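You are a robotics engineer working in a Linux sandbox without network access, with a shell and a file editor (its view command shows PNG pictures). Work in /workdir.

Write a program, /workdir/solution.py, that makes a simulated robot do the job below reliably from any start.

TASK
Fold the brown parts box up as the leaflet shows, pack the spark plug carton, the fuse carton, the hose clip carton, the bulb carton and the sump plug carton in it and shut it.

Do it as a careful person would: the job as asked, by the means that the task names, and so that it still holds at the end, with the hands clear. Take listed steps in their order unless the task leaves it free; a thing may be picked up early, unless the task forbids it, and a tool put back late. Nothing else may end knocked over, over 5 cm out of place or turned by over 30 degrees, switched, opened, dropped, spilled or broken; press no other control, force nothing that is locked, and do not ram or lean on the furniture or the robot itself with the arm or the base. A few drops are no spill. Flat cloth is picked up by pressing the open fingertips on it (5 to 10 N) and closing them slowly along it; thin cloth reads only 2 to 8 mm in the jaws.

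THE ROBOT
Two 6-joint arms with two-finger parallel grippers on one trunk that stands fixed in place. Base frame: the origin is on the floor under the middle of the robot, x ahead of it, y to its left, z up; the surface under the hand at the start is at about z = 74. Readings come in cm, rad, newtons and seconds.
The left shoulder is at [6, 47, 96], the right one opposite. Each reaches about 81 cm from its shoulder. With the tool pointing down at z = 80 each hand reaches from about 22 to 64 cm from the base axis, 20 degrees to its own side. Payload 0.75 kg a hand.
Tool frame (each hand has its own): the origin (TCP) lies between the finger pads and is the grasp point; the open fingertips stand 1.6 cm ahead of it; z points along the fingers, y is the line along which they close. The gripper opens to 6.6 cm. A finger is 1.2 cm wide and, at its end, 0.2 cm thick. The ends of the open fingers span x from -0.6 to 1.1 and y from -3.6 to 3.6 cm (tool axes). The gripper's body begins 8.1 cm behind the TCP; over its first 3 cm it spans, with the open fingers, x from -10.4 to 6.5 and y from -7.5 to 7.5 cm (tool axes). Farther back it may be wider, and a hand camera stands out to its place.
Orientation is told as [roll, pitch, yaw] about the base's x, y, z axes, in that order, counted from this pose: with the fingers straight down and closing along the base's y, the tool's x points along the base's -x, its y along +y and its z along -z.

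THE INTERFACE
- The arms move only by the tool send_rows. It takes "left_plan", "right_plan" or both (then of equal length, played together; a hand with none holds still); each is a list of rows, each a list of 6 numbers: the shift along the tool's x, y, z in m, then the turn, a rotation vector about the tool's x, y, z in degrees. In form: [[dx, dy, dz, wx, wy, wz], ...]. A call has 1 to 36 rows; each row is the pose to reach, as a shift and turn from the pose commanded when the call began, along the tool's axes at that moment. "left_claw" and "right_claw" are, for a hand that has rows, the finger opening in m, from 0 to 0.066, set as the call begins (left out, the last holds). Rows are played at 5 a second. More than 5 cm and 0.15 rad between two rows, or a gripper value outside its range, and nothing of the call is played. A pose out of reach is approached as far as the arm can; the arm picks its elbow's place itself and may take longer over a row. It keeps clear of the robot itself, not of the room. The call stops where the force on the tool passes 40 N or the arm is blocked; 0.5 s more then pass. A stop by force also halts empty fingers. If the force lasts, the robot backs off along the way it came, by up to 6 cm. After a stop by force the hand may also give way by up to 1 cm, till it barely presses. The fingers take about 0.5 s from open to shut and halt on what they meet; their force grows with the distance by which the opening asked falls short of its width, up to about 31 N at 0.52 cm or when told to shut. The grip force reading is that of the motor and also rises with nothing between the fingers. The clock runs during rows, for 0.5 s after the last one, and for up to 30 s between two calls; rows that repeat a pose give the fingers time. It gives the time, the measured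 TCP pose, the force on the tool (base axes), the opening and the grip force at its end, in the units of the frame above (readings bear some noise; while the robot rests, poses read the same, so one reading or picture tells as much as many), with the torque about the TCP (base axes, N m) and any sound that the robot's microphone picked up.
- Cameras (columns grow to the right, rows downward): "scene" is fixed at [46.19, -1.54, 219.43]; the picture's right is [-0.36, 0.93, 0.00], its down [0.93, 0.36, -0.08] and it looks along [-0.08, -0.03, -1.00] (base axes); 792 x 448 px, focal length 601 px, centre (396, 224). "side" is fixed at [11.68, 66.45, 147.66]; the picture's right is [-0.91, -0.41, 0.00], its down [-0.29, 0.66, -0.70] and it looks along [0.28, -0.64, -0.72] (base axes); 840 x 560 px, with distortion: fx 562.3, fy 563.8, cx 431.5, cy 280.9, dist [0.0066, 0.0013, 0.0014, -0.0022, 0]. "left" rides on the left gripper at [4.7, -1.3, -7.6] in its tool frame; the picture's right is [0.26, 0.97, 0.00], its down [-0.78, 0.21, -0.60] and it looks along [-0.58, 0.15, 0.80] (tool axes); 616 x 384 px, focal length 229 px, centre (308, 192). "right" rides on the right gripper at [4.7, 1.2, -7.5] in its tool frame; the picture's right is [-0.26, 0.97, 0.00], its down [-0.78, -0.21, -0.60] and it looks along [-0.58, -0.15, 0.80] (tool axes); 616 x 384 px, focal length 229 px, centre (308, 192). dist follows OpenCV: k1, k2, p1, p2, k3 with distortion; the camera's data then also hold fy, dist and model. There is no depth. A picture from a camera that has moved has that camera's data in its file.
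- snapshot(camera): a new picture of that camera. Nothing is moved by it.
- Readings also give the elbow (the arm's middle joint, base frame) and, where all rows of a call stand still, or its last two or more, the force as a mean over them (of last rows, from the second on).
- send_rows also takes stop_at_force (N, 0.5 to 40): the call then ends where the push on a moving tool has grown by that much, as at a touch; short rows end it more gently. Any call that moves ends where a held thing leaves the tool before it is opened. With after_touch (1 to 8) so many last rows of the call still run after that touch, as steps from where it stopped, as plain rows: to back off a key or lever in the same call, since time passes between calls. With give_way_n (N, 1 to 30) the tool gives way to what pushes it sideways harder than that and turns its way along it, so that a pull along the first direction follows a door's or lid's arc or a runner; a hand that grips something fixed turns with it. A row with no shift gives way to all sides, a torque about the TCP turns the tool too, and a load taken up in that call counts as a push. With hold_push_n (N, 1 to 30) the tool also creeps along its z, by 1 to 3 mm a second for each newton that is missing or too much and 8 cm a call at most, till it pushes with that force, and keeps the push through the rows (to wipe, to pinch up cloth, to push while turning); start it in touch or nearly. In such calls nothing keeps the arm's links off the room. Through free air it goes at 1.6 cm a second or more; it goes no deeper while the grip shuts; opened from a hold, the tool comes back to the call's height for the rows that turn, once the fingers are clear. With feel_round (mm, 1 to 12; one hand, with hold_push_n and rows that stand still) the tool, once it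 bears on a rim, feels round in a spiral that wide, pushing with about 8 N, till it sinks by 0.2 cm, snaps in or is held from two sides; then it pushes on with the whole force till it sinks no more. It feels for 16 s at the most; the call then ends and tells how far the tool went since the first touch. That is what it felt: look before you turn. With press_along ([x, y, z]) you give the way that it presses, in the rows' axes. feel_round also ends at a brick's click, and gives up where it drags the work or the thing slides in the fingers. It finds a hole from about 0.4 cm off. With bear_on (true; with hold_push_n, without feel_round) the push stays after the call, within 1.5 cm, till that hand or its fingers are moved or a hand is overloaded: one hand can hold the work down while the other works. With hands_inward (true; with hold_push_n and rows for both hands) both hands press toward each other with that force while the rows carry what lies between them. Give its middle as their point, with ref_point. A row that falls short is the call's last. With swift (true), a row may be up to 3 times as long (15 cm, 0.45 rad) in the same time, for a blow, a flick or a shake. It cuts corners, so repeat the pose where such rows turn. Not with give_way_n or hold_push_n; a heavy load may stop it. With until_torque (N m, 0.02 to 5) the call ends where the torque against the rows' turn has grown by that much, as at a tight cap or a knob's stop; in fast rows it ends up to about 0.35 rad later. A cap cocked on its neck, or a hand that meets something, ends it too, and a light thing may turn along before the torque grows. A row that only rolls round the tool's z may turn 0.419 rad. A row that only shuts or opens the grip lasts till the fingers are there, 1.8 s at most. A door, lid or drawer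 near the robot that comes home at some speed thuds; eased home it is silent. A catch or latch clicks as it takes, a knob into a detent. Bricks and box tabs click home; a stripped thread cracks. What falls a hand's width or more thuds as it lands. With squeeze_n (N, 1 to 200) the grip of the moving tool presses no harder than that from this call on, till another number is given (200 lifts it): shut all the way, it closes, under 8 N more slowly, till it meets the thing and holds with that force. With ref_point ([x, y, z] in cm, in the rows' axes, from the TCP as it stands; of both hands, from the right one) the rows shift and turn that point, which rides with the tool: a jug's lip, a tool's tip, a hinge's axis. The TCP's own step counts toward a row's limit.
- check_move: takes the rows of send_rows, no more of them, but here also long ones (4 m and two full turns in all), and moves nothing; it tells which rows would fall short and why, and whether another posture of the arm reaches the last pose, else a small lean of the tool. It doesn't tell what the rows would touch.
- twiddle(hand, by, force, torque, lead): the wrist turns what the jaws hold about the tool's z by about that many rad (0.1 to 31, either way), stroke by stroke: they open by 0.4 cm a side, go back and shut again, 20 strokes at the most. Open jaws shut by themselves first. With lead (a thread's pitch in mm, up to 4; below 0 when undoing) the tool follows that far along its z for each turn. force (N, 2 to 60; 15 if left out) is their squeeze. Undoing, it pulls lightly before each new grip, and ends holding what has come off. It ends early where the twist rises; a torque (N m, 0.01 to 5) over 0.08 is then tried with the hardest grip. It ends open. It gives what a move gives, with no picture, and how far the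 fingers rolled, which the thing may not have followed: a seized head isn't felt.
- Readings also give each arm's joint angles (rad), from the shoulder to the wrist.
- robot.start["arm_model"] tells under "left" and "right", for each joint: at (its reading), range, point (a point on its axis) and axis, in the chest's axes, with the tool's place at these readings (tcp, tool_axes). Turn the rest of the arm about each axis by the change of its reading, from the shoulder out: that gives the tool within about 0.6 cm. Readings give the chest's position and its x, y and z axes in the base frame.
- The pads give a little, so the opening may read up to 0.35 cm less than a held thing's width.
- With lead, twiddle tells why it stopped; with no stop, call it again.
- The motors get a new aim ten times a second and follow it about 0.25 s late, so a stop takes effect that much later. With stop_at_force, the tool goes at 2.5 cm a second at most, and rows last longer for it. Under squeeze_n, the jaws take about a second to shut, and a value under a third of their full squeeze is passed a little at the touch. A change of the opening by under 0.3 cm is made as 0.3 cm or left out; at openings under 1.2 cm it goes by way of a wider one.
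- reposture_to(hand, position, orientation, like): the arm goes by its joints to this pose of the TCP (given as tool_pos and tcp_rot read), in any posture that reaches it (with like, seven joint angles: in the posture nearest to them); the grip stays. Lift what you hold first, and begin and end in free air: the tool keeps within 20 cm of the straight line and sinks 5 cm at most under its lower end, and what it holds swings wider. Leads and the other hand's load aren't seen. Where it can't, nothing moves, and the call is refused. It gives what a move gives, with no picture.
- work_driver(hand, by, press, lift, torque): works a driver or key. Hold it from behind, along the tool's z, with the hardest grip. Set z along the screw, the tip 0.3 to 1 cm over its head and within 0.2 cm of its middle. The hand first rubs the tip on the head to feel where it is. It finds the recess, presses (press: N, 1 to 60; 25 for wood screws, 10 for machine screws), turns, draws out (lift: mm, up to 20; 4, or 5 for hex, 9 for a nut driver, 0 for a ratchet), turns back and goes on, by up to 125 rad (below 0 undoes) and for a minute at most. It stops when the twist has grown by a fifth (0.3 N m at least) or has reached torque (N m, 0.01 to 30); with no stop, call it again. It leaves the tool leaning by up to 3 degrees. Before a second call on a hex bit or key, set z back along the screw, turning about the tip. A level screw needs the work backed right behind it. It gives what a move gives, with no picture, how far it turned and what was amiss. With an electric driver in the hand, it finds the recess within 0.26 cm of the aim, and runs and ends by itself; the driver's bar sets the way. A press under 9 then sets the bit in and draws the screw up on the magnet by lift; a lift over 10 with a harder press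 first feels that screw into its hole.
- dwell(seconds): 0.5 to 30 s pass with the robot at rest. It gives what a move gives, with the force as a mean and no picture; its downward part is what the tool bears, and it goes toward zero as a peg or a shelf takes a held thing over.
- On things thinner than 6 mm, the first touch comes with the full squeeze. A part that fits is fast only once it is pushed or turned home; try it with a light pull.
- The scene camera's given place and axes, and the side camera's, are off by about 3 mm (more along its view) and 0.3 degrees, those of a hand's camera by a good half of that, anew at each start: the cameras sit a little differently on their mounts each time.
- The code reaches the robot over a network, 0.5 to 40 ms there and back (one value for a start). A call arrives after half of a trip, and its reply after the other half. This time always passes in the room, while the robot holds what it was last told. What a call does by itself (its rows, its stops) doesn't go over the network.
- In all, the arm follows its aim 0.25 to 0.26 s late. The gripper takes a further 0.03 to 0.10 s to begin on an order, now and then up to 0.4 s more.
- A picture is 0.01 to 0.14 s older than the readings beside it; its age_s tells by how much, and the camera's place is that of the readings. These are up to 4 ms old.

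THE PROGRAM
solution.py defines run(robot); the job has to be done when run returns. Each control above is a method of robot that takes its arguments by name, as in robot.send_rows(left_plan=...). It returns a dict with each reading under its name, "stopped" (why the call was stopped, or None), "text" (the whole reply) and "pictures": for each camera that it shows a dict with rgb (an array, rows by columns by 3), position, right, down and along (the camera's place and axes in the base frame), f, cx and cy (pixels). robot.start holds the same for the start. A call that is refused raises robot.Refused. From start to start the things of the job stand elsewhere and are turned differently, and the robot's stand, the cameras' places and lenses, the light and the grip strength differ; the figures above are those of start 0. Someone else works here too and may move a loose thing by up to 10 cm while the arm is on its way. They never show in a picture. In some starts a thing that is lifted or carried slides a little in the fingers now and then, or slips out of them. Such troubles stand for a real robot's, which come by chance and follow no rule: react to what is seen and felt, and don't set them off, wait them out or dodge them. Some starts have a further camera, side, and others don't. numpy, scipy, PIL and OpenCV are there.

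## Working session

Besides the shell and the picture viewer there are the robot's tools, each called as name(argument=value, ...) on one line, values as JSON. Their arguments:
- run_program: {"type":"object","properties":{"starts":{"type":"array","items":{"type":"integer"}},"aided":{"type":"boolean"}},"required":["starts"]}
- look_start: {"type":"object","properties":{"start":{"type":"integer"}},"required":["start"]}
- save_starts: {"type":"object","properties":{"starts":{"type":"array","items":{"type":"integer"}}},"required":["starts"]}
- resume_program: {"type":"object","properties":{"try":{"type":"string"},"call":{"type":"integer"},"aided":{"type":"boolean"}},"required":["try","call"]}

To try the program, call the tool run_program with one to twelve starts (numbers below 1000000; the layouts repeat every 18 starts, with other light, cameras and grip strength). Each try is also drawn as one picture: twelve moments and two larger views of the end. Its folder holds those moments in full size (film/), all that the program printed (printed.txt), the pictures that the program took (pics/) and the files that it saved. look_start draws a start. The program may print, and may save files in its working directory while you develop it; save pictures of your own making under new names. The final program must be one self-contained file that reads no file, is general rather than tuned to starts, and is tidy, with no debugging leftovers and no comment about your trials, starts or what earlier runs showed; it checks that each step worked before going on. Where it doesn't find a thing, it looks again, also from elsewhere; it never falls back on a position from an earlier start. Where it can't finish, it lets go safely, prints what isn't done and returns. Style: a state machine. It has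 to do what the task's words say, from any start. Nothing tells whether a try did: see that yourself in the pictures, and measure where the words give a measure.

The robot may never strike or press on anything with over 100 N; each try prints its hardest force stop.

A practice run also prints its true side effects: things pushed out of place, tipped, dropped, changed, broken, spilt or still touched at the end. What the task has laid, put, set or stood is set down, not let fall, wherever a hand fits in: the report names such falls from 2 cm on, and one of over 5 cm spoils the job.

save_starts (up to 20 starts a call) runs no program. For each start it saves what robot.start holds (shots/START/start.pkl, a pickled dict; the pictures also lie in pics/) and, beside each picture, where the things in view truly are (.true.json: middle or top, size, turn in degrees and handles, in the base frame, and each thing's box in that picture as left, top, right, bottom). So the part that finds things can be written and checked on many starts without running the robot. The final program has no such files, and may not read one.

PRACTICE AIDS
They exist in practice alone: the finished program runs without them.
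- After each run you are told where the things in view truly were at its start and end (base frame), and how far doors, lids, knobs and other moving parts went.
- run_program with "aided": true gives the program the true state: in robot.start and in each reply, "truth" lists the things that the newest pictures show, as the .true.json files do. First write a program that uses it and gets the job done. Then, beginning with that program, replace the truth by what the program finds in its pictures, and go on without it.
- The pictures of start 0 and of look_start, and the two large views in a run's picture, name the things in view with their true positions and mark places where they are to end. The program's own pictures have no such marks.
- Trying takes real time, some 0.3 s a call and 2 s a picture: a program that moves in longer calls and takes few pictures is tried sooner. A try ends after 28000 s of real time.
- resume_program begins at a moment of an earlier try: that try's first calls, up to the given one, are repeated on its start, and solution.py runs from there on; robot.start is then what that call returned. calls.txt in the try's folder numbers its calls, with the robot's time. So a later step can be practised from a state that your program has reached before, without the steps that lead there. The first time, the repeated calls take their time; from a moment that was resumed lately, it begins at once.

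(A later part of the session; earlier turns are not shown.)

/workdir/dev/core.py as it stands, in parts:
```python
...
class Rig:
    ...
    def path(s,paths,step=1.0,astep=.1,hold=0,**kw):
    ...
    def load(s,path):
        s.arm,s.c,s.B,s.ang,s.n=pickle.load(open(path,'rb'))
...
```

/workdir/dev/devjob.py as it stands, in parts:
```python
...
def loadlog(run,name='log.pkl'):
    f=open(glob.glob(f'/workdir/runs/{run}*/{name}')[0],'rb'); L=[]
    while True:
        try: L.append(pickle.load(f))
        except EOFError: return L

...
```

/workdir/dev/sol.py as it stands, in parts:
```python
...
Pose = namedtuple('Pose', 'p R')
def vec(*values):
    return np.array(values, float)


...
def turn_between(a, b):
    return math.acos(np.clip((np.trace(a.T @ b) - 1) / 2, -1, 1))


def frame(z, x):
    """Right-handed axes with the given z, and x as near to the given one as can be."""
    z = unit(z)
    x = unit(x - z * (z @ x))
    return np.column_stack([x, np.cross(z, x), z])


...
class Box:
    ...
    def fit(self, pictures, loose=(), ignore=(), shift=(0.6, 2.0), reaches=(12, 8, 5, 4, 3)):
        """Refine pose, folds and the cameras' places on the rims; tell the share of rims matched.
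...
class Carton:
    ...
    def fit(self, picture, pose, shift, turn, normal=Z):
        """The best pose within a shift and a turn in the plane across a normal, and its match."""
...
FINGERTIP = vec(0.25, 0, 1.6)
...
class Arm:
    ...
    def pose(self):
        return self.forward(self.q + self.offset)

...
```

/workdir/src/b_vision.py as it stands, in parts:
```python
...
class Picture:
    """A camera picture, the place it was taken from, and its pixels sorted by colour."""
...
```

```bash
cd /workdir/dev; cat ed.py devjob.py build.py dry2.py aims.py; cat tw.sh w.py; ls
```

```text
import glob
def _f(k): return glob.glob(f'/workdir/src/{k}_*.py')[0]
def sub(k,a,b,n=1):
    s=open(_f(k)).read(); assert s.count(a)>=1,(k,a); assert n==0 or s.count(a)==1,('many',k,a); open(_f(k),'w').write(s.replace(a,b))
def cut(k,a,b,new):
    """replace from the start of a up to the start of b"""
    s=open(_f(k)).read(); i=s.index(a); j=s.index(b,i) if b else len(s); open(_f(k),'w').write(s[:i]+new+s[j:]); return s[i:j]
import sys, pickle, time, traceback, glob, functools, os
sys.path.insert(0,'/workdir/dev')
import sol
from sol import *
np.set_printoptions(precision=2,suppress=True,linewidth=200)
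def truth_angles(T,mirror):
    m={'front':'front wall','top':'wall top','inner':'inner wall','back':'back wall','lid':'lid','flap':'lid flap'}
    for s in (1,-1):
        w='right' if s*mirror>0 else 'left'
        for p,q in (('side','side'),('front ear','front ear'),('back ear','back ear'),('wing','lid wing')): m[sided(p,s)]=f'{w} {q}'
    return {k:T['brown parts box '+v]['now'] for k,v in m.items() if 'brown parts box '+v in T}
class Proxy:
    def __init__(s,r): s.r=r; s.start=r.start; s.Refused=r.Refused; s.n=0; s.T={}; s.fresh={}; s.clock=0; s.job=None; s.watch=None; s.cams=['scene']; s.clicks=0
    def __getattr__(s,name):
        f=getattr(s.r,name)
        def call(**k):
            s.n+=1; x=f(**k); s.clock=x.get('clock',s.clock)
            if x.get('truth'):
                t=x['truth']; s.fresh={a['name']:a for a in (t['things'] if isinstance(t,dict) else t)}; s.T.update(s.fresh)
            if x.get('stopped'): print(f'   !! call {s.n} stopped:',x['stopped'],'|',x['text'][:150].replace('\n',' '))
            for h in re.findall(r'heard:.*',x['text']): print(f'   !! call {s.n}',h); s.clicks+=h.count('click')
            if name!='snapshot':
                j=s.job; extra=''
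                if s.watch:
                    new={}
                    for cam in s.cams:
                        y=s.r.snapshot(camera=cam); s.n+=1; t=y['truth']; new.update({a['name']:a for a in (t['things'] if isinstance(t,dict) else t)}); s.T.update(new)
                        pickle.dump(dict(n=s.n,tag=j.stack[-1] if j.stack else '',cam=cam,pic=y['pictures'][cam],T=dict(s.T)),open('watch.pkl','ab'))
                    t=truth_angles(new,j.box.mirror); b=s.T['brown parts box']
                    extra=f" || {j.box.local(np.array(b['centre']))[:2]} {math.degrees(wrap(math.radians(b['yaw'])-j.box.yaw)):.0f} "+' '.join(f"{t[h]:.1f}" if h in t else '?' for h in s.watch)
                    if s.watch[:3]==['front','top','inner'] and all(h in t for h in s.watch[:3]):
                        P=j.on_inner_wall([t[h] for h in s.watch[:3]],5.17); extra+=f' foot {P[1]:.2f} {P[2]:.2f}'
                with open('trace.txt','a') as o:
                    for a in j.arms:
                        if name=='send_rows' and a.name+'_plan' in k:
                            b=j.box; L=(lambda p:b.local(p)) if b else (lambda p:p); A=b.axes if b else np.eye(3)
                            q=np.delete(x[a.name+'_joint angles'],2); P=a.forward(q+a.offset)
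                            o.write(f"{s.n} {s.clock:.0f} {'/'.join(j.stack[-2:])} {a.name[0]} rows {len(k[a.name+'_plan'])} goal {L(a.goal.p)} off {(P.p-a.goal.p)@A} F {np.array(x[a.name+'_ft_force'])@A} push {a.push@A} gap {x[a.name+'_finger_gap']}{extra}\n")
            return x
        return call
class Dev(Job):
    stack=[]
    def __init__(s,robot):
        p=Proxy(robot); super().__init__(p); p.job=s; s.pics=[]
    def keep(s,tag):
        d={k:v for k,v in s.__dict__.items() if k not in('robot','pics') and not callable(v)}
        pickle.dump((s.robot.n,tag,d),open('states.pkl','ab'))
    def resume(s,run,n):
        f=open(glob.glob(f'/workdir/runs/{run:03d}_start{startno()}/states.pkl')[0],'rb'); st=None
        while True:
            try: k,tag,d=pickle.load(f)
            except EOFError: break
            if k==n: st=d
        s.__dict__.update(st); s.robot.n=n
    def logpic(s,p,cam):
        pickle.dump(dict(n=s.robot.n,tag='/'.join(s.stack[-2:]),cam=cam,pic=p.data,pose=tuple(p.pose),slack=p.slack,box=copy.deepcopy(s.box),cartons=copy.deepcopy(s.cartons),T=dict(s.robot.T),fresh=list(s.robot.fresh),arms=copy.deepcopy(s.arms)),open('log.pkl','ab')); return p
    def hand_picture(s,arm): return s.logpic(super().hand_picture(arm),arm.name)
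    def scene_picture(s): return s.logpic(super().scene_picture(),'scene')
    def boxerr(s):
        b=s.robot.T.get('brown parts box'); o=f'box {s.box.centre[:2]} {math.degrees(s.box.yaw):.1f}'
        if b: o+=f" err {s.box.centre[:2]-b['centre'][:2]} {math.degrees(wrap(s.box.yaw-math.radians(b['yaw']))):.1f}"
        return o
    def look(s,ranges=None,viewer=None,*a,**k):
        r=super().look(ranges,viewer,*a,**k); t=truth_angles(s.robot.T,s.box.mirror)
        print(f'      look@{s.robot.n}',s.boxerr(),' '.join(f"{h}={r[h]:.0f}({t.get(h,'')})" for h in HINGES if h in (ranges or {}) or abs(t.get(h,r[h])-r[h])>7)); return r
    def carterr(s,c):
        t=s.robot.T.get(c.name+' carton'); o=f'{c.name} {c.pose.p} {c.size}'
        if t: o+=f" err {c.pose.p-t['centre']} {(math.degrees(math.atan2(c.pose.R[1,0],c.pose.R[0,0]))-t['yaw']+90)%180-90:.0f} tilt {t.get('tilt')}"
        return o
    def spot(s,arm,c,*a,**k):
        r=super().spot(arm,c,*a,**k); print(f'      spot@{s.robot.n} moved {r:.1f}',s.carterr(c)); return r
    def find_cartons(s):
        super().find_cartons()
        for c in s.cartons: print('      ',s.carterr(c))
    def calibrate_on_blank(s):
        super().calibrate_on_blank(); print('      ',s.boxerr())
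        for a in s.arms: print('      ',a.name,np.degrees(a.offset),a.mount[:3],np.degrees(a.mount[3:]))
    def pry(s,*a,**k):
        e=super().pry(*a,**k); print('      ground %.2f'%e.root[2]); return e
def traced(name):
    def f(s,*a,**k):
        args=[x if isinstance(x,(int,str)) else round(x,1) if isinstance(x,float) else x.name if hasattr(x,'name') else x if type(x) is tuple else '' for x in a]
        print('  '*len(s.stack)+f'{name}{[x for x in args if x!=""] or ""} @{s.robot.n} t={s.robot.clock:.0f}'); s.keep(name)
        s.stack.append(name)
        try: return getattr(Job,name)(s,*a,**k)
        finally: s.stack.pop()
    return f
for name in [x.name.lower() for x in State]+'come_clear take_stock drag_box set_aside slide transfer set_down hold_down start_panel raise_side crease_side turn_front_ear sweep_back_ear raise_front roll_front clamp_front latch_front crease_lid_panel lift_lid raise_back close_lid pack_carton'.split():
    if hasattr(Job,name): setattr(Dev,name,traced(name))
def practice(body):
    def run(robot):
        sys.stdout=open('out.txt','w',buffering=1); t0=time.time(); g=Dev(robot)
        try: body(g)
        except SystemError as e: print('ABORT',e)
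        except Exception: print(traceback.format_exc()[-1500:])
        g.keep('end'); print('end @%d t=%.0f real %.0f cpu %.0f'%(g.robot.n,g.robot.clock,time.time()-t0,time.process_time()))
    return run
def loadlog(run,name='log.pkl'):
    f=open(glob.glob(f'/workdir/runs/{run}*/{name}')[0],'rb'); L=[]
    while True:
        try: L.append(pickle.load(f))
        except EOFError: return L

def startno(): return int(os.getcwd().rsplit('start',1)[1])
def watched(g,name,hinges,cams=('scene',)):
    f=getattr(g,name)
    def w(*a,**k):
        g.robot.watch=hinges; g.robot.cams=list(cams)
        try: return f(*a,**k)
        finally: g.robot.watch=None
    setattr(g,name,w)
import glob,sys
src=''.join(open(f).read() for f in sorted(glob.glob('/workdir/src/[a-y]_*.py')))
open('/workdir/dev/sol.py','w').write(src)
"""dry run: ideal arms, truth instead of vision"""
import traceback,sys,json,pickle,time
from sol import *
from scipy.spatial.distance import cdist
np.set_printoptions(precision=1,suppress=True,linewidth=200)
class Fake:
    class Refused(Exception): pass
    def __init__(s,n): s.start=pickle.load(open(f'/workdir/shots/{n}/start.pkl','rb'))
def truth(n):
    import glob
    T={}
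    for f in glob.glob(f'/workdir/shots/{n}/pics/*.true.json'): T.update({t['name']:t for t in json.load(open(f))['things']})
    return T
REST={'side':92,'front ear':88,'back ear':95,'wing':95,'flap':76}
class Dry(Job):
    TRIES=1
    def __init__(s,n,verbose=0):
        super().__init__(Fake(n)); s.T=truth(n); s.verbose=verbose; s.t=0; s.calls=0; s.npic=0; s.clear(); s.moves=[]; s.stack=[]
    def clear(s): s.where={}; s.w=dict(apart=99,low=99,plat=99,leaf=0,q1=0,cart=99)
    def reposture(s,arm,p): arm.q=arm.inverse(Pose(p,TOOL_DOWN)); arm.restart()
    def dwell(s,t): s.t+=t; s.calls+=1
    def settle(s,*a): s.t+=1; s.calls+=1
    def find_blank(s):
        s.bench,s.leaflet=bench_maps(Picture(s.robot.start['pictures']['scene'])); b=s.T['brown parts box']
        s.box=Box(vec(*b['centre'][:2],74),math.radians(b['yaw']))
        for c in s.cartons:
            t=s.T.get(c.name+' carton'); c.pose=Pose(vec(*t['centre']),rot(Z*math.radians(t['yaw'])))
    def calibrate_on_blank(s):
        for arm in s.arms:
            for offset, away, across, roll in CALIBRATION_VIEWS:
                point = s.box.centre + vec(*offset) * [1, arm.side, 1]
                out = unit((point - arm.shoulder) * [1, 1, 0])
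                axes = frame(-Z + out * away + np.cross(Z, out) * across * arm.side, rot(Z * math.radians(roll * arm.side)) @ -out)
                s.swing(arm, arm.raised(Pose(point, axes), 0), claw=OPEN, rest=2)
            s.stow(arm)
    def find_cartons(s): pass
    def spot(s,*a): s.npic+=1; return 0.
    def hand_picture(s,a): return None
    def cartons_show(s): return False
    def look(s,ranges=None,viewer=None):
        s.npic+=3
        for h in ranges or {}:
            if ranges[h][1]<=45: s.box.angle[h]=20
            elif ranges[h][1]>100: s.box.angle[h]=[v for k,v in REST.items() if k in h][0]
        return s.box.angle
    def pinch(s,arm,what): s.go(arm,[arm.goal],claw=0,rest=4)
    def transfer(s,c,plan):
        s.moves.append(f'{c.name}:{plan.arm.name[0]}:{plan.cost:.1f}'); s.cw=c.size[1]; c.fit=lambda *a:(None,0); s.cur=c
        r=super().transfer(c,plan); s.cw=0; s.cur=None; return r
    def slide(s,c): s.moves.append(f'SLIDE {c.name}'); s.cur=c; super().slide(c); s.cur=None
    cw=0; cur=None
    def clamp_front(s): s.cw=1; super().clamp_front(); s.cw=0
    def play(s,*plans,**o):
        n=max(len(p.rows) for p in plans); w=s.w; s.t+=n*.2+.5; s.calls+=1
        for p in plans:
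            if p.claw is not None: p.arm.gap=max(p.claw,s.cw)
            if p.push is not None: p.arm.push=p.push
        if s.box is None or s.cartons[0].pose is None: return
        others=cKDTree(np.vstack([c.points() for c in s.cartons if c is not s.cur and c not in s.packed]+[np.zeros((1,3))]))
        for k in range(n):
            for p in plans:
                A=p.arm; q=p.rows[min(k,len(p.rows)-1)]
                if abs(q-A.wanted).max()>.5: print('JUMP',s.stack,A.name,A.wanted,q)
                A.q=A.wanted=q; w['q1']=max(w['q1'],q[1])
            P={A:A.pose.p+gripper_points(A.gap)@A.pose.R.T for A in s.arms}
            old=dict(w)
            if np.linalg.norm(s.arms[0].pose.p-s.arms[1].pose.p)<35: w['apart']=min(w['apart'],cdist(*P.values()).min())
            for p in plans:
                A=p.arm; x=P[A]; b=x[gripper_points(A.gap)[:,2]<-7]; w['low']=min(w['low'],b[:,2].min()-74)
                w['plat']=min(w['plat'],np.hypot((x[:,0]-18).clip(0),(x[:,2]-83.3).clip(0)).min()); w['leaf']=max(w['leaf'],(x[:,0]-.8*(x[:,2]-74))[abs(x[:,1])<46].max(initial=0))
                w['cart']=min(w['cart'],others.query(x,distance_upper_bound=9)[0].min())
            for key in w:
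                if w[key]!=old[key]: s.where[key]=' '.join(f'{f.name}:{f.lineno}' for f in traceback.extract_stack()[:-1] if 'sol.py' in f.filename and f.name not in('run','go','swing'))[-75:]+f' row {k}/{n}'
def traced(name):
    def f(s,*a,**k):
        s.clear(); s.stack=[name]; t=s.t
        try: return getattr(Job,name)(s,*a,**k)
        finally:
            w=s.w; bad=[f'\n        {k} {s.where[k]}' for k,b in dict(apart=w['apart']<1.3,low=w['low']<1.5,plat=w['plat']<1.3,leaf=w['leaf']>59.5 and name!='pack',cart=w['cart']<1).items() if b]
            if s.verbose or bad: print('  ',name,f't {s.t-t:.0f}',' '.join(f'{k} {v:.1f}' if k!='q1' else f'q1 {v:.2f}' for k,v in w.items()),*bad)
    return f
for x in list(State)[:-1]: setattr(Dry,x.name.lower(),traced(x.name.lower()))
if __name__=='__main__':
    for n in map(int,sys.argv[2:]):
        t0=time.time(); g=Dry(n,int(sys.argv[1])); print('start',n); g.run(); print('  t %.0f calls %d pics %d cpu %.0f'%(g.t,g.calls,g.npic,time.time()-t0),g.moves)
"""dry run that records the joint aims of every call"""
from dry2 import *
class Aims(Dry):
    play=Job.play
    def __init__(s,n): super().__init__(n); s.rec=[]
    def play(s,*plans,**o):
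        for p in plans:
            if p.claw is not None: p.arm.gap=max(p.claw,s.cw)
        Job.play(s,*plans,**o)
        for p in plans: p.arm.q=p.arm.wanted; p.arm.force=-p.arm.push
    def send(s,arms,rows,options):
        where='/'.join(f'{f.name}' for f in traceback.extract_stack()[:-1] if 'sol.py' in f.filename and f.name not in('run','go','play'))
        for r in rows:
            for a,q in zip(arms,r): a.sent=q
            s.rec.append((where,[a.sent.copy() for a in s.arms],[a.gap for a in s.arms],r is rows[-1]))
        return len(rows)
def measures(g,Q,gaps):
    m=[(np.ptp(JOINT_RANGE,1)/2-abs(q-JOINT_RANGE.mean(1))) for q in Q]
    P=[a.forward(q) for a,q in zip(g.arms,Q)]
    G=[p.p+gripper_points(gap)@p.R.T for p,gap in zip(P,gaps)]
    return min(x.min() for x in m),int(np.argmin(np.min(m,0))),cdist(*G).min() if np.linalg.norm(P[0].p-P[1].p)<40 else 99
if __name__=='__main__':
    out=[]
    for n in map(int,sys.argv[1:]):
        g=Aims(n); g.run(); S={}
        for where,Q,gaps,last in g.rec:
            m,j,d=measures(g,Q,gaps)
            if m<0.05 or d<6:
                a=S.setdefault(where,[9,0,99]); 
                if m<a[0]: a[:2]=m,j
                a[2]=min(a[2],d)
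                if last: out.append((n,where,Q,gaps,m,j,d))
        for k,v in S.items(): print(n,k[-70:],'joint %.3f %d apart %.1f'%tuple(v))
    pickle.dump(out,open('aims.pkl','wb')); print(len(out))
#!/bin/bash
# tw.sh run pattern : watch trace, compact
grep -h "$2" /workdir/runs/$1*/trace.txt | sed -E 's/^([0-9]+) [0-9]+ [a-z_]*\//\1 /; s/rows [0-9]+ //; s/  */ /g; s/\[ /[/g; s/ \]/]/g; s/push \[-?0\. -?0\. -?0\.\] //; s/goal \[[^]]*\] //; s/\|\| \[[^]]*\] -?[0-9]+/|/' | cut -c1-${3:-190}
# w.py run cam n,n,n [x0,y0,x1,y1] [width]
from devjob import *
name='watch.pkl' if glob.glob(f'/workdir/runs/{sys.argv[1]}*/watch.pkl') and not os.environ.get('LOG') else 'log.pkl'
L=[l for l in loadlog(sys.argv[1],name) if l['cam'] in sys.argv[2].split(',')]
ns=[int(x) for x in sys.argv[3].split(',')]; L=[min(L,key=lambda l:abs(l['n']-n)) for n in ns]
W=int(sys.argv[5]) if len(sys.argv)>5 else 640; ims=[]
for l in L:
    im=l['pic']['rgb'][:,:,::-1]
    if len(sys.argv)>4 and sys.argv[4]!='-': x0,y0,x1,y1=map(int,sys.argv[4].split(',')); im=im[y0:y1,x0:x1]
    H=ims[0].shape[0] if ims else W*im.shape[0]//im.shape[1]
    im=cv2.resize(im,(W,H),interpolation=cv2.INTER_CUBIC); im=(255*(im/255.)**.7).astype(np.uint8)
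    cv2.putText(im,f"{l['n']} {l['tag'][-20:]}",(4,16),0,.55,(0,255,255),2); ims.append(im)
k=min(len(ims),1920//W)
while len(ims)%k: ims.append(ims[0]*0)
cv2.imwrite('/workdir/dev/v.png',np.vstack([np.hstack(ims[i:i+k]) for i in range(0,len(ims),k)]))
__pycache__
a.txt
aims.pkl
aims.py
b.txt
build.py
cart.pkl
cartR.pkl
coll.py
core.py
devjob.py
dry.py
dry2.py
e.py
e1.py
ed.py
foot.py
grip.py
job.py
kin.py
lay.py
lib0.py
lib1.py
mk_cart.py
mosaic.pkl
mosaic.py
old
ortho.py
ov0.png
ov1.png
overview.py
parts.py
show.py
side0.png
sol.py
t2.py
t3.py
t_aim.py
t_cart.py
t_cart2.py
t_cart3.py
t_hold.py
t_shut.py
tr.sh
tw.sh
v.png
v1.png
vis1.py
w.py
wrap.py
```

```bash
cd /workdir/dev; cat t_hold.py | head -40; cat t_cart2.py; ls ../runs | grep -c .; ./tw.sh 067_start16 set_down 200 | head -24
```

```text
from aims import *
import sol
g=Aims(0); g.find_blank(); g.box=Box(vec(40.3,4,74),math.pi)
A=g.front
for by in (3,4,5,6):
  for hy in (14,16):
    o=[]
    for tilt in (22,30,38,45,52):
        g.box.centre=vec(40.3,by,74)
        P=g.tool((0,hy,0.4),lean(tilt,-Y)); q=A.inverse(P)
        o.append('   --   ' if q is None else '%.2f/%.2f'%(q[1],q[2]))
    print(by,hy,o)
# rear: far wing
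R=g.rear
for bx in (39.4,40.3,41.2):
  for by in (3,4,5,6,7):
    o=[]
    for yaw in (177,180,183):
        g.box=Box(vec(bx,by,74),math.radians(yaw))
        e=Edge(vec(-9.69,19.8,0),-X,4.51,-Y,6.4,7,10)
        qs=[R.inverse(P) for P in (g.edge_tip(e,5.4,1.2),g.edge_tip(e,5.2,-0.25),g.edge_tip(e,5.5,3.0))]
        o.append('--' if any(q is None for q in qs) else '%.2f/%.2f'%(max(q[1] for q in qs),min(q[2] for q in qs)))
    print(bx,by,o)
from devjob import *
from multiprocessing import Pool
D=pickle.load(open('cart.pkl','rb'))
def one(d):
    p=Picture(d['pic'],Pose(*d['pose'])); t=d['t']; c=Carton(d['name']); true=Pose(vec(*t['centre']),rot(Z*math.radians(t['yaw'])))
    f,m=c.fit(p,true,1.5,20); e=np.linalg.norm(f.p-true.p); a=math.degrees(turn_between(f.R,true.R))
    c.size=c.size[[0,2,1]]; g,m2=c.fit(p,Pose(true.p+Z*(c.size[2]-c.size[1])/2,true.R),1.5,20)
    c.size=c.size[[0,2,1]]; _,m3=c.fit(p,Pose(true.p+true.R[:,0]*3.5,true.R),1.5,20)
    return m,m2,e,a,m3,true.p[2]>75.27
if __name__=='__main__':
    R=np.array(Pool(4).map(one,D))
    for inbox in (0,1):
        r=R[R[:,5]==inbox]; print('in box' if inbox else 'bench',len(r))
        print(' match pct',np.percentile(r[:,0],[0,2,5,10,25,50]),' side-flat',np.percentile(r[:,1]-r[:,0],[50,90,97,100]),'err',np.percentile(r[:,2],[50,90,100]),'ang',np.percentile(r[:,3],[50,90,100]),'wrong',np.percentile(r[:,4],[50,90,100]))
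    for i in np.argsort(R[:,0])[:8]: print(i,D[i]['run'],D[i]['n'],D[i]['tag'],D[i]['name'],R[i])
111
45 set_down l off [0.17 -0.16 -0.13] F [-0.7 -0.75 0.4] gap 2.2
46 set_down l off [-0.07 0.24 0.05] F [-2.16 -0.8 -1.7] gap 2.2
47 set_down l off [-0.1 0.06 0.05] F [1.14 0.69 0.7] gap 2.2
48 set_down l off [0.13 -0.06 0.05] F [-1.14 -0.05 0.7] gap 2.2
49 set_down l off [0.17 -0.01 -0.03] F [-0.6 0.54 0.4] gap 2.9
50 set_down l off [-0.01 -0.17 0.11] F [0.01 0.63 -1.7] gap 2.9
51 set_down l off [-0.02 -0.27 0.14] F [0.38 0.12 -2.4] gap 2.9
106 set_down r off [-0. 0.17 -0.13] F [-0.45 -0.25 0.6] gap 3.9
107 set_down r off [0.08 -0.01 0.07] F [0.92 0.4 -2.7] gap 3.9
108 set_down r off [0.21 0.03 0.1] F [1.28 1.89 3.2] gap 3.9
109 set_down r off [0.22 -0.08 0.02] F [0.13 -0.06 0.1] gap 4.6
110 set_down r off [0.17 -0.14 0.04] F [-0.48 -0.15 -1.8] gap 4.6
111 set_down r off [0.19 -0.13 0.06] F [-1.11 -0.78 -1.4] gap 4.6
258 set_down l off [0.26 -0.04 0.02] F [0. -0.3 0.8] gap 2.7
259 set_down l off [-0.33 0.03 0.] F [1.4 -0.49 0.4] gap 2.7
260 set_down l off [0.05 -0.01 -0.] F [-1.1 0.29 -1.5] gap 2.7
261 set_down l off [0.06 -0.03 0.69] F [0.3 0.8 6.] gap 2.7
616 set_down r off [0.32 0.11 -0.22] F [0.55 1.07 0.5] gap 3.2
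617 set_down r off [-0.09 0. 0.14] F [0.43 0.68 -1.5] gap 3.2
618 set_down r off [-0.03 -0.06 -0.02] F [-0.36 0.92 0.4] gap 3.2
619 set_down r off [-0.11 -0.15 -0.01] F [-1.1 -0.05 0.2] gap 3.2
620 set_down r off [-0. -0.16 -0.01] F [0.78 -0.34 1.7] gap 4.0
621 set_down r off [-0.18 -0.19 0.1] F [0.81 0.26 -1.5] gap 4.0
622 set_down r off [-0.05 -0.32 0.06] F [-0.2 -0.09 -2.2] gap 4.0
```

```bash
cd /workdir/dev; grep -n "@25[0-9]\|@26[0-9]\|call 26" ../runs/067_start16/out.txt | cut -c1-220; awk '$1>=250 && $1<=266' ../runs/067_start16/trace.txt | cut -c1-200
cat > mk_hand.py <<'E'
from devjob import *
out=[]
for r in sorted(glob.glob('/workdir/runs/06[57]_start*')):
    run=os.path.basename(r)+'/'
    L=loadlog(run[:-1]) if 0 else None
    f=open(r+'/log.pkl','rb'); L=[]
    while True:
        try: L.append(pickle.load(f))
        except EOFError: break
    for i,l in enumerate(L):
        if l['tag'].endswith('set_down') and l['cam']!='scene' and L[i-1]['tag'].endswith('transfer'):
            prev=[x for x in L[max(0,i-3):i] if x['tag'].endswith('transfer')][-1]
            after=L[i+1] if i+1<len(L) else None
            out.append(dict(run=run,l=l,prev={k:v for k,v in prev.items() if k!='pic'},after=after and {k:v for k,v in after.items() if k!='pic'}))
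pickle.dump(out,open('hand.pkl','wb')); print(len(out))
E
python mk_hand.py
```

```text
72:      spot@250 moved 0.2 fuse [26.63 31.31 75.  ] [7.  2.8 2. ] err [-0.07  0.41  0.  ] 2 tilt 0
73:      set_down['fuse'] @256 t=411
74:   !! call 261 stopped: stopped in row 8 (left hand): the force on the tool passed its limit at 42 N (the readings are from after the stop); the commanded pose is now the measured one | clock: 416.9 left_tool_pos: [28
76:come_clear @261 t=417
251 404 set_aside/transfer l rows 4 goal [ 14.03 -27.55   4.65] off [ 0.09  0.01 -0.11] F [-1.4   0.69  1.3 ] push [0. 0. 0.] gap 5.0
252 405 set_aside/transfer l rows 5 goal [ 14.03 -27.55   2.05] off [ 0.12 -0.03 -0.03] F [-0.4  0.3  0.9] push [0. 0. 0.] gap 5.0
253 407 set_aside/transfer l rows 5 goal [ 14.03 -27.55   2.05] off [ 0.14 -0.06 -0.06] F [-0.7 -0.1  6.1] push [0. 0. 0.] gap 2.7
254 408 set_aside/transfer l rows 2 goal [ 14.03 -27.55   7.  ] off [ 0.02  0.04 -0.12] F [-0.3 -0.  -1.8] push [0. 0. 0.] gap 2.7
255 410 set_aside/transfer l rows 7 goal [ 12.76 -48.25   9.05] off [ 0.18  0.01 -0.11] F [-1.9   0.59 -0.4 ] push [0. 0. 0.] gap 2.7
256 411 set_aside/transfer l rows 3 goal [ 12.76 -48.25   9.05] off [ 0.17  0.01 -0.09] F [-2.31  0.99 -1.5 ] push [0. 0. 0.] gap 2.7
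258 413 transfer/set_down l rows 5 goal [ 12.78 -48.29   4.07] off [ 0.26 -0.04  0.02] F [ 0.  -0.3  0.8] push [0. 0. 0.] gap 2.7
259 414 transfer/set_down l rows 2 goal [ 12.78 -48.29   4.07] off [-0.33  0.03  0.  ] F [ 1.4  -0.49  0.4 ] push [0. 0. 0.] gap 2.7
260 415 transfer/set_down l rows 2 goal [ 12.78 -48.29   4.07] off [ 0.05 -0.01 -0.  ] F [-1.1   0.29 -1.5 ] push [0. 0. 0.] gap 2.7
261 417 transfer/set_down l rows 8 goal [ 12.78 -48.29   1.27] off [ 0.06 -0.03  0.69] F [0.3 0.8 6. ] push [0. 0. 0.] gap 2.7
262 418 come_clear l rows 3 goal [ 12.84 -48.31   7.  ] off [0.08 0.05 0.19] F [-0.1  0.3 -1.9] push [0. 0. 0.] gap 2.7
263 420 come_clear l rows 7 goal [ 14.03 -27.55   7.  ] off [ 0.19 -0.07  0.02] F [ 0.91 -1.7   0.5 ] push [0. 0. 0.] gap 2.7
264 421 come_clear l rows 3 goal [ 14.03 -27.55   6.05] off [ 0.12 -0.04  0.03] F [-0.6  0.8  0.6] push [0. 0. 0.] gap 2.7
265 423 come_clear l rows 8 goal [ 14.03 -27.55   2.05] off [ 0.33 -0.13  0.05] F [ 0.21 -1.2  -0.3 ] push [0. 0. 0.] gap 2.7
266 424 come_clear l rows 3 goal [ 14.03 -27.55   2.05] off [ 0.25 -0.08  0.07] F [ 0.41 -1.2   0.6 ] push [0. 0. 0.] gap 2.7
135
```

```bash
cd /workdir/dev; cat > t_hand.py <<'E'
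from devjob import *
from multiprocessing import Pool
D=pickle.load(open('hand.pkl','rb'))
def one(d):
    l=d['l']; A=[a for a in l['arms'] if a.name==l['cam']][0]; P=A.pose
    # carton held: nearest truth
    T={k[:-7]:v for k,v in l['T'].items() if k.endswith(' carton')}
    name=min(T,key=lambda k:np.linalg.norm(vec(*T[k]['centre'])-P.p)); t=T[name]
    c=[c for c in l['cartons'] if c.name==name][0]
    pv=d['prev']; A0=[a for a in pv['arms'] if a.name==l['cam']][0]; t0=pv['T'][name+' carton']
    R=P.R; pitch=math.degrees(math.asin(np.clip(R[2,0],-1,1)))
    # expected pose in hand: level, as gripped
    lev=frame(Z,R[:,0]); Rg=lev.T@R
    grip=Z*(c.size[2]/2-0.75)+Rg@(0.8*Z-FINGERTIP)
    exp=Pose(P.p-lev@grip,lev)
    p=Picture(l['pic'],Pose(*l['pose']))
    f,m=c.fit(p,exp,1.5,15,R[:,1])
    _,m0=c.fit(p,exp,0.2,2,R[:,1])
    err0=(vec(*t0['centre'])-c.pose.p)  # what the calibration was off at the pick
    return d['run'],l['n'],name,pitch,(vec(*t['centre'])-exp.p)@lev,t.get('tilt'),(f.p-exp.p)@lev,math.degrees(turn_between(f.R,exp.R)),m,m0,name+' carton' in l['fresh'],A.gap-c.size[1]
if __name__=='__main__':
    R=Pool(2).map(one,D); pickle.dump(R,open('handR.pkl','wb'))
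    F=np.array([r[6] for r in R]); Tt=np.array([r[4] for r in R]); m=np.array([r[8] for r in R]); tilt=np.array([r[5] or 0 for r in R])
    print('true z pct',np.percentile(Tt[:,2],[0,2,10,50,90,100]),'tilt',np.percentile(tilt,[50,90,97,100]))
    print('fit x',np.percentile(F[:,0],[0,2,10,50,90,98,100]),'fit z',np.percentile(F[:,2],[0,2,10,50,90,98,100]),'m',np.percentile(m,[0,10,50,90]))
    for r in R:
        if abs(r[6][0])>.45 or abs(r[6][2])>.35 or abs(r[4][2])>.35 or (r[5] or 0)>3: print(r[0][:-1],r[1],r[2],'pitch %.0f'%r[3],'true',r[4],r[5],'fit',r[6],'%.0f m %.2f m0 %.2f'%r[7:10],r[10],'%.2f'%r[11])
E
python t_hand.py
```

```text
true z pct [-1.32 -0.44 -0.11  0.06  0.24  0.53] tilt [ 0.  1.  3. 90.]
fit x [-0.76 -0.51 -0.27 -0.06  0.1   0.36  0.93] fit z [-1.55 -0.79 -0.45 -0.06  0.33  0.67  1.19] m [0.61 0.74 0.88 1.  ]
065_start0 65 fuse pitch -0 true [-0.    1.07  0.2 ] 0 fit [0.01 0.   0.44] 0 m 0.90 m0 0.89 True -0.11
065_start0 692 bulb pitch 0 true [ 0.35 -0.    0.07] 0 fit [-0.06 -0.   -0.42] 15 m 0.90 m0 0.71 True -0.18
065_start1 560 fuse pitch 0 true [-0.12  0.13  0.19] 1 fit [-0.2  -0.    0.35] 1 m 0.87 m0 0.86 True -0.09
065_start1 629 sump plug pitch 0 true [ 0.28 -0.15  0.19] 1 fit [ 0.45 -0.    0.16] 12 m 0.75 m0 0.65 True -0.09
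065_start2 583 hose clip pitch 0 true [-0.23  0.03  0.16] 0 fit [-0.52  0.   -0.51] 7 m 0.86 m0 0.48 True -0.13
065_start2 606 bulb pitch -0 true [0.18 0.11 0.08] 1 fit [-0.09  0.   -0.57] 21 m 0.81 m0 0.71 True -0.19
065_start2 628 sump plug pitch 0 true [0.23 0.11 0.06] 1 fit [ 0.15  0.   -0.47] 10 m 0.74 m0 0.71 True -0.10
065_start3 87 hose clip pitch 0 true [0.11 0.14 0.05] 0 fit [-0.33  0.   -0.45] 8 m 0.84 m0 0.59 True -0.11
065_start4 66 hose clip pitch -15 true [0.2  0.59 0.3 ] 0 fit [ 0.01 -0.    0.51] 0 m 0.98 m0 0.86 True -0.07
065_start4 596 bulb pitch 0 true [ 0.55 -0.79  0.37] 0 fit [ 0.01  0.   -0.21] 12 m 0.80 m0 0.62 True -0.17
065_start5 570 hose clip pitch -17 true [-0.4  -0.15  0.39] 2 fit [-0.18  0.    0.32] 3 m 0.99 m0 0.98 True -0.09
065_start5 594 bulb pitch 1 true [ 0.11  0.1  -0.3 ] 1 fit [-0.16 -0.01 -0.73] 18 m 0.83 m0 0.77 True -0.16
065_start5 616 sump plug pitch -0 true [ 0.07  0.08 -0.29] 1 fit [ 0.06 -0.   -0.37] 11 m 0.72 m0 0.72 True -0.09
065_start8 45 hose clip pitch 0 true [ 0.56 -0.05 -0.  ] 0 fit [ 0.03 -0.   -0.35] 0 m 0.88 m0 0.87 True -0.11
065_start9 45 hose clip pitch 0 true [-0.06 -0.23 -1.32] 3 fit [-0.09  0.01 -1.55] 5 m 1.00 m0 0.58 True -0.12
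065_start9 521 spark plug pitch 0 true [-0.13 -0.19 -0.29] 0 fit [-0.08 -0.   -0.4 ] 0 m 0.91 m0 0.88 True -0.11
067_start10 558 spark plug pitch 0 true [-0.55 -0.31  0.4 ] 0 fit [0.15 0.   0.35] 1 m 0.79 m0 0.76 True -0.10
067_start10 589 fuse pitch 0 true [-0.57 -0.29  0.52] 90 fit [0.23 0.   0.51] 1 m 0.77 m0 0.69 True -0.11
067_start10 635 bulb pitch -15 true [0.12 0.43 0.06] 1 fit [0.93 0.01 1.19] 21 m 0.76 m0 0.71 True -0.18
067_start11 698 bulb pitch 0 true [ 0.14  0.33 -0.15] 3 fit [-0.35 -0.   -0.47] 11 m 0.90 m0 0.55 True -0.19
067_start11 721 sump plug pitch 1 true [ 0.58  0.29 -0.41] 2 fit [-0.01 -0.   -0.76] 13 m 0.78 m0 0.67 True -0.11
067_start12 646 spark plug pitch 0 true [ 0.34  0.08 -0.24] 90 fit [-0.09 -0.   -0.35] 2 m 0.91 m0 0.92 True -0.10
067_start12 667 fuse pitch 0 true [ 0.26  0.04 -0.41] 1 fit [-0.03 -0.   -0.42] 5 m 0.78 m0 0.79 True -0.13
067_start12 687 hose clip pitch 0 true [-0.15  0.31 -0.61] 3 fit [-0.11  0.01 -0.85] 4 m 0.65 m0 0.54 True -0.12
067_start13 133 spark plug pitch -0 true [-0.08  0.06  0.02] 89 fit [-0.06  0.   -0.39] 1 m 0.92 m0 0.90 True -0.10
067_start14 653 hose clip pitch 0 true [-0.59  0.81 -0.1 ] 1 fit [-0.59 -0.   -0.9 ] 9 m 0.91 m0 0.55 True -0.13
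067_start14 678 bulb pitch 1 true [ 0.61 -0.45  0.35] 1 fit [ 0.09  0.   -0.08] 12 m 0.78 m0 0.71 True -0.20
067_start14 702 sump plug pitch 1 true [ 0.46 -0.38  0.53] 0 fit [ 0.01 -0.    0.18] 6 m 0.69 m0 0.66 True -0.07
067_start15 715 bulb pitch -0 true [-0.31 -0.26  0.04] 0 fit [-0.03 -0.   -0.45] 10 m 0.86 m0 0.74 True -0.19
067_start16 257 fuse pitch 0 true [-0.36 -0.21  0.09] 0 fit [-0.09 -0.    0.66] 3 m 0.77 m0 0.66 True -0.10
067_start16 728 hose clip pitch -16 true [-0.41  0.28  0.17] 1 fit [-0.76  0.    0.52] 15 m 0.70 m0 0.46 True -0.13
067_start16 752 bulb pitch -0 true [ 0.23 -0.01  0.18] 0 fit [-0.01 -0.   -0.42] 10 m 0.81 m0 0.72 True -0.20
067_start16 776 sump plug pitch 0 true [ 0.08 -0.02  0.42] 0 fit [-0.18  0.    0.16] 8 m 0.71 m0 0.71 True -0.10
067_start3 44 spark plug pitch -0 true [ 0.47 -0.18  0.11] 0 fit [0.18 0.   0.69] 11 m 0.79 m0 0.70 True -0.11
067_start3 81 hose clip pitch 0 true [ 0.18  0.22 -0.  ] 0 fit [-0.33  0.   -0.52] 9 m 0.83 m0 0.64 True -0.12
067_start6 87 hose clip pitch -0 true [-0.62 -0.13 -0.06] 0 fit [-0.33  0.   -0.64] 5 m 0.76 m0 0.55 True -0.10
067_start6 647 bulb pitch 1 true [ 0.06 -0.46 -0.32] 2 fit [ 0.03 -0.   -0.64] 9 m 0.82 m0 0.55 True -0.15
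067_start6 670 sump plug pitch 0 true [ 0.15 -0.51 -0.5 ] 1 fit [ 0.16  0.   -0.71] 12 m 0.76 m0 0.61 True -0.11
067_start7 667 spark plug pitch 15 true [-0.38  0.4   0.3 ] 1 fit [0.01 0.   0.68] 2 m 0.82 m0 0.61 True -0.10
067_start7 713 hose clip pitch 0 true [0.3  0.32 0.25] 0 fit [-0.51  0.   -0.13] 2 m 0.64 m0 0.45 True -0.10
067_start7 758 sump plug pitch -0 true [-0.26 -0.47 -0.09] 1 fit [ 0.04 -0.   -0.37] 19 m 0.81 m0 0.74 True -0.10
```

```bash
cd /workdir/dev; python - <<'E'
import re,glob,numpy as np
rows=[]
for r in sorted(glob.glob('/workdir/runs/06[57]_start*/trace.txt')):
    for l in open(r):
        if 'set_down' in l or '/transfer' in l:
            v=[np.array(x.split(),float) for x in re.findall(r'\[([^\]]*)\]',l)]
            rows.append((r,l,v))
d=[]
for (r0,l0,v0),(r,l,v) in zip(rows,rows[1:]):
    if r==r0 and v[0][2]<v0[0][2]-1 and v[0][2]>3.3 and v[0][2]<6.5 and 'set_down' in l: d.append((v[1][2],v[2][2]))
d=np.array(d); print(len(d),np.percentile(d,[0,5,50,95,100],axis=0).round(2).T)
d=[]
for (r0,l0,v0),(r,l,v) in zip(rows,rows[1:]):
    if r==r0 and v[0][2]<v0[0][2]-2 and v[0][2]<3 and '/transfer' in l: d.append((v[1][2],v[2][2]))
d=np.array(d); print('pick',len(d),np.percentile(d,[0,5,50,95,100],axis=0).round(2).T)
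d=[]
for (r0,l0,v0),(r,l,v) in zip(rows,rows[1:]):
    if r==r0 and v[0][2]<v0[0][2]-2 and v[0][2]<4 and 'set_down' in l and 'rows 8' in l: d.append((v[1][2],v[2][2]))
d=np.array(d); print('place',len(d),np.percentile(d,[0,5,25,50,75,95,100],axis=0).round(2).T)
E
```

```text
137 [[-1.17 -0.27 -0.05  0.22  2.6 ]
 [-0.7  -0.2   0.6   1.5   3.8 ]]
pick 145 [[-0.49 -0.16 -0.03  0.12  1.48]
 [-0.3   0.12  0.9   1.7  15.9 ]]
place 135 [[-5.50e-01 -1.20e-01 -2.00e-02  8.00e-02  1.80e-01  3.90e-01  1.06e+00]
 [-4.00e-01  0.00e+00  7.00e-01  2.70e+00  4.95e+00  9.29e+00  3.12e+01]]
```

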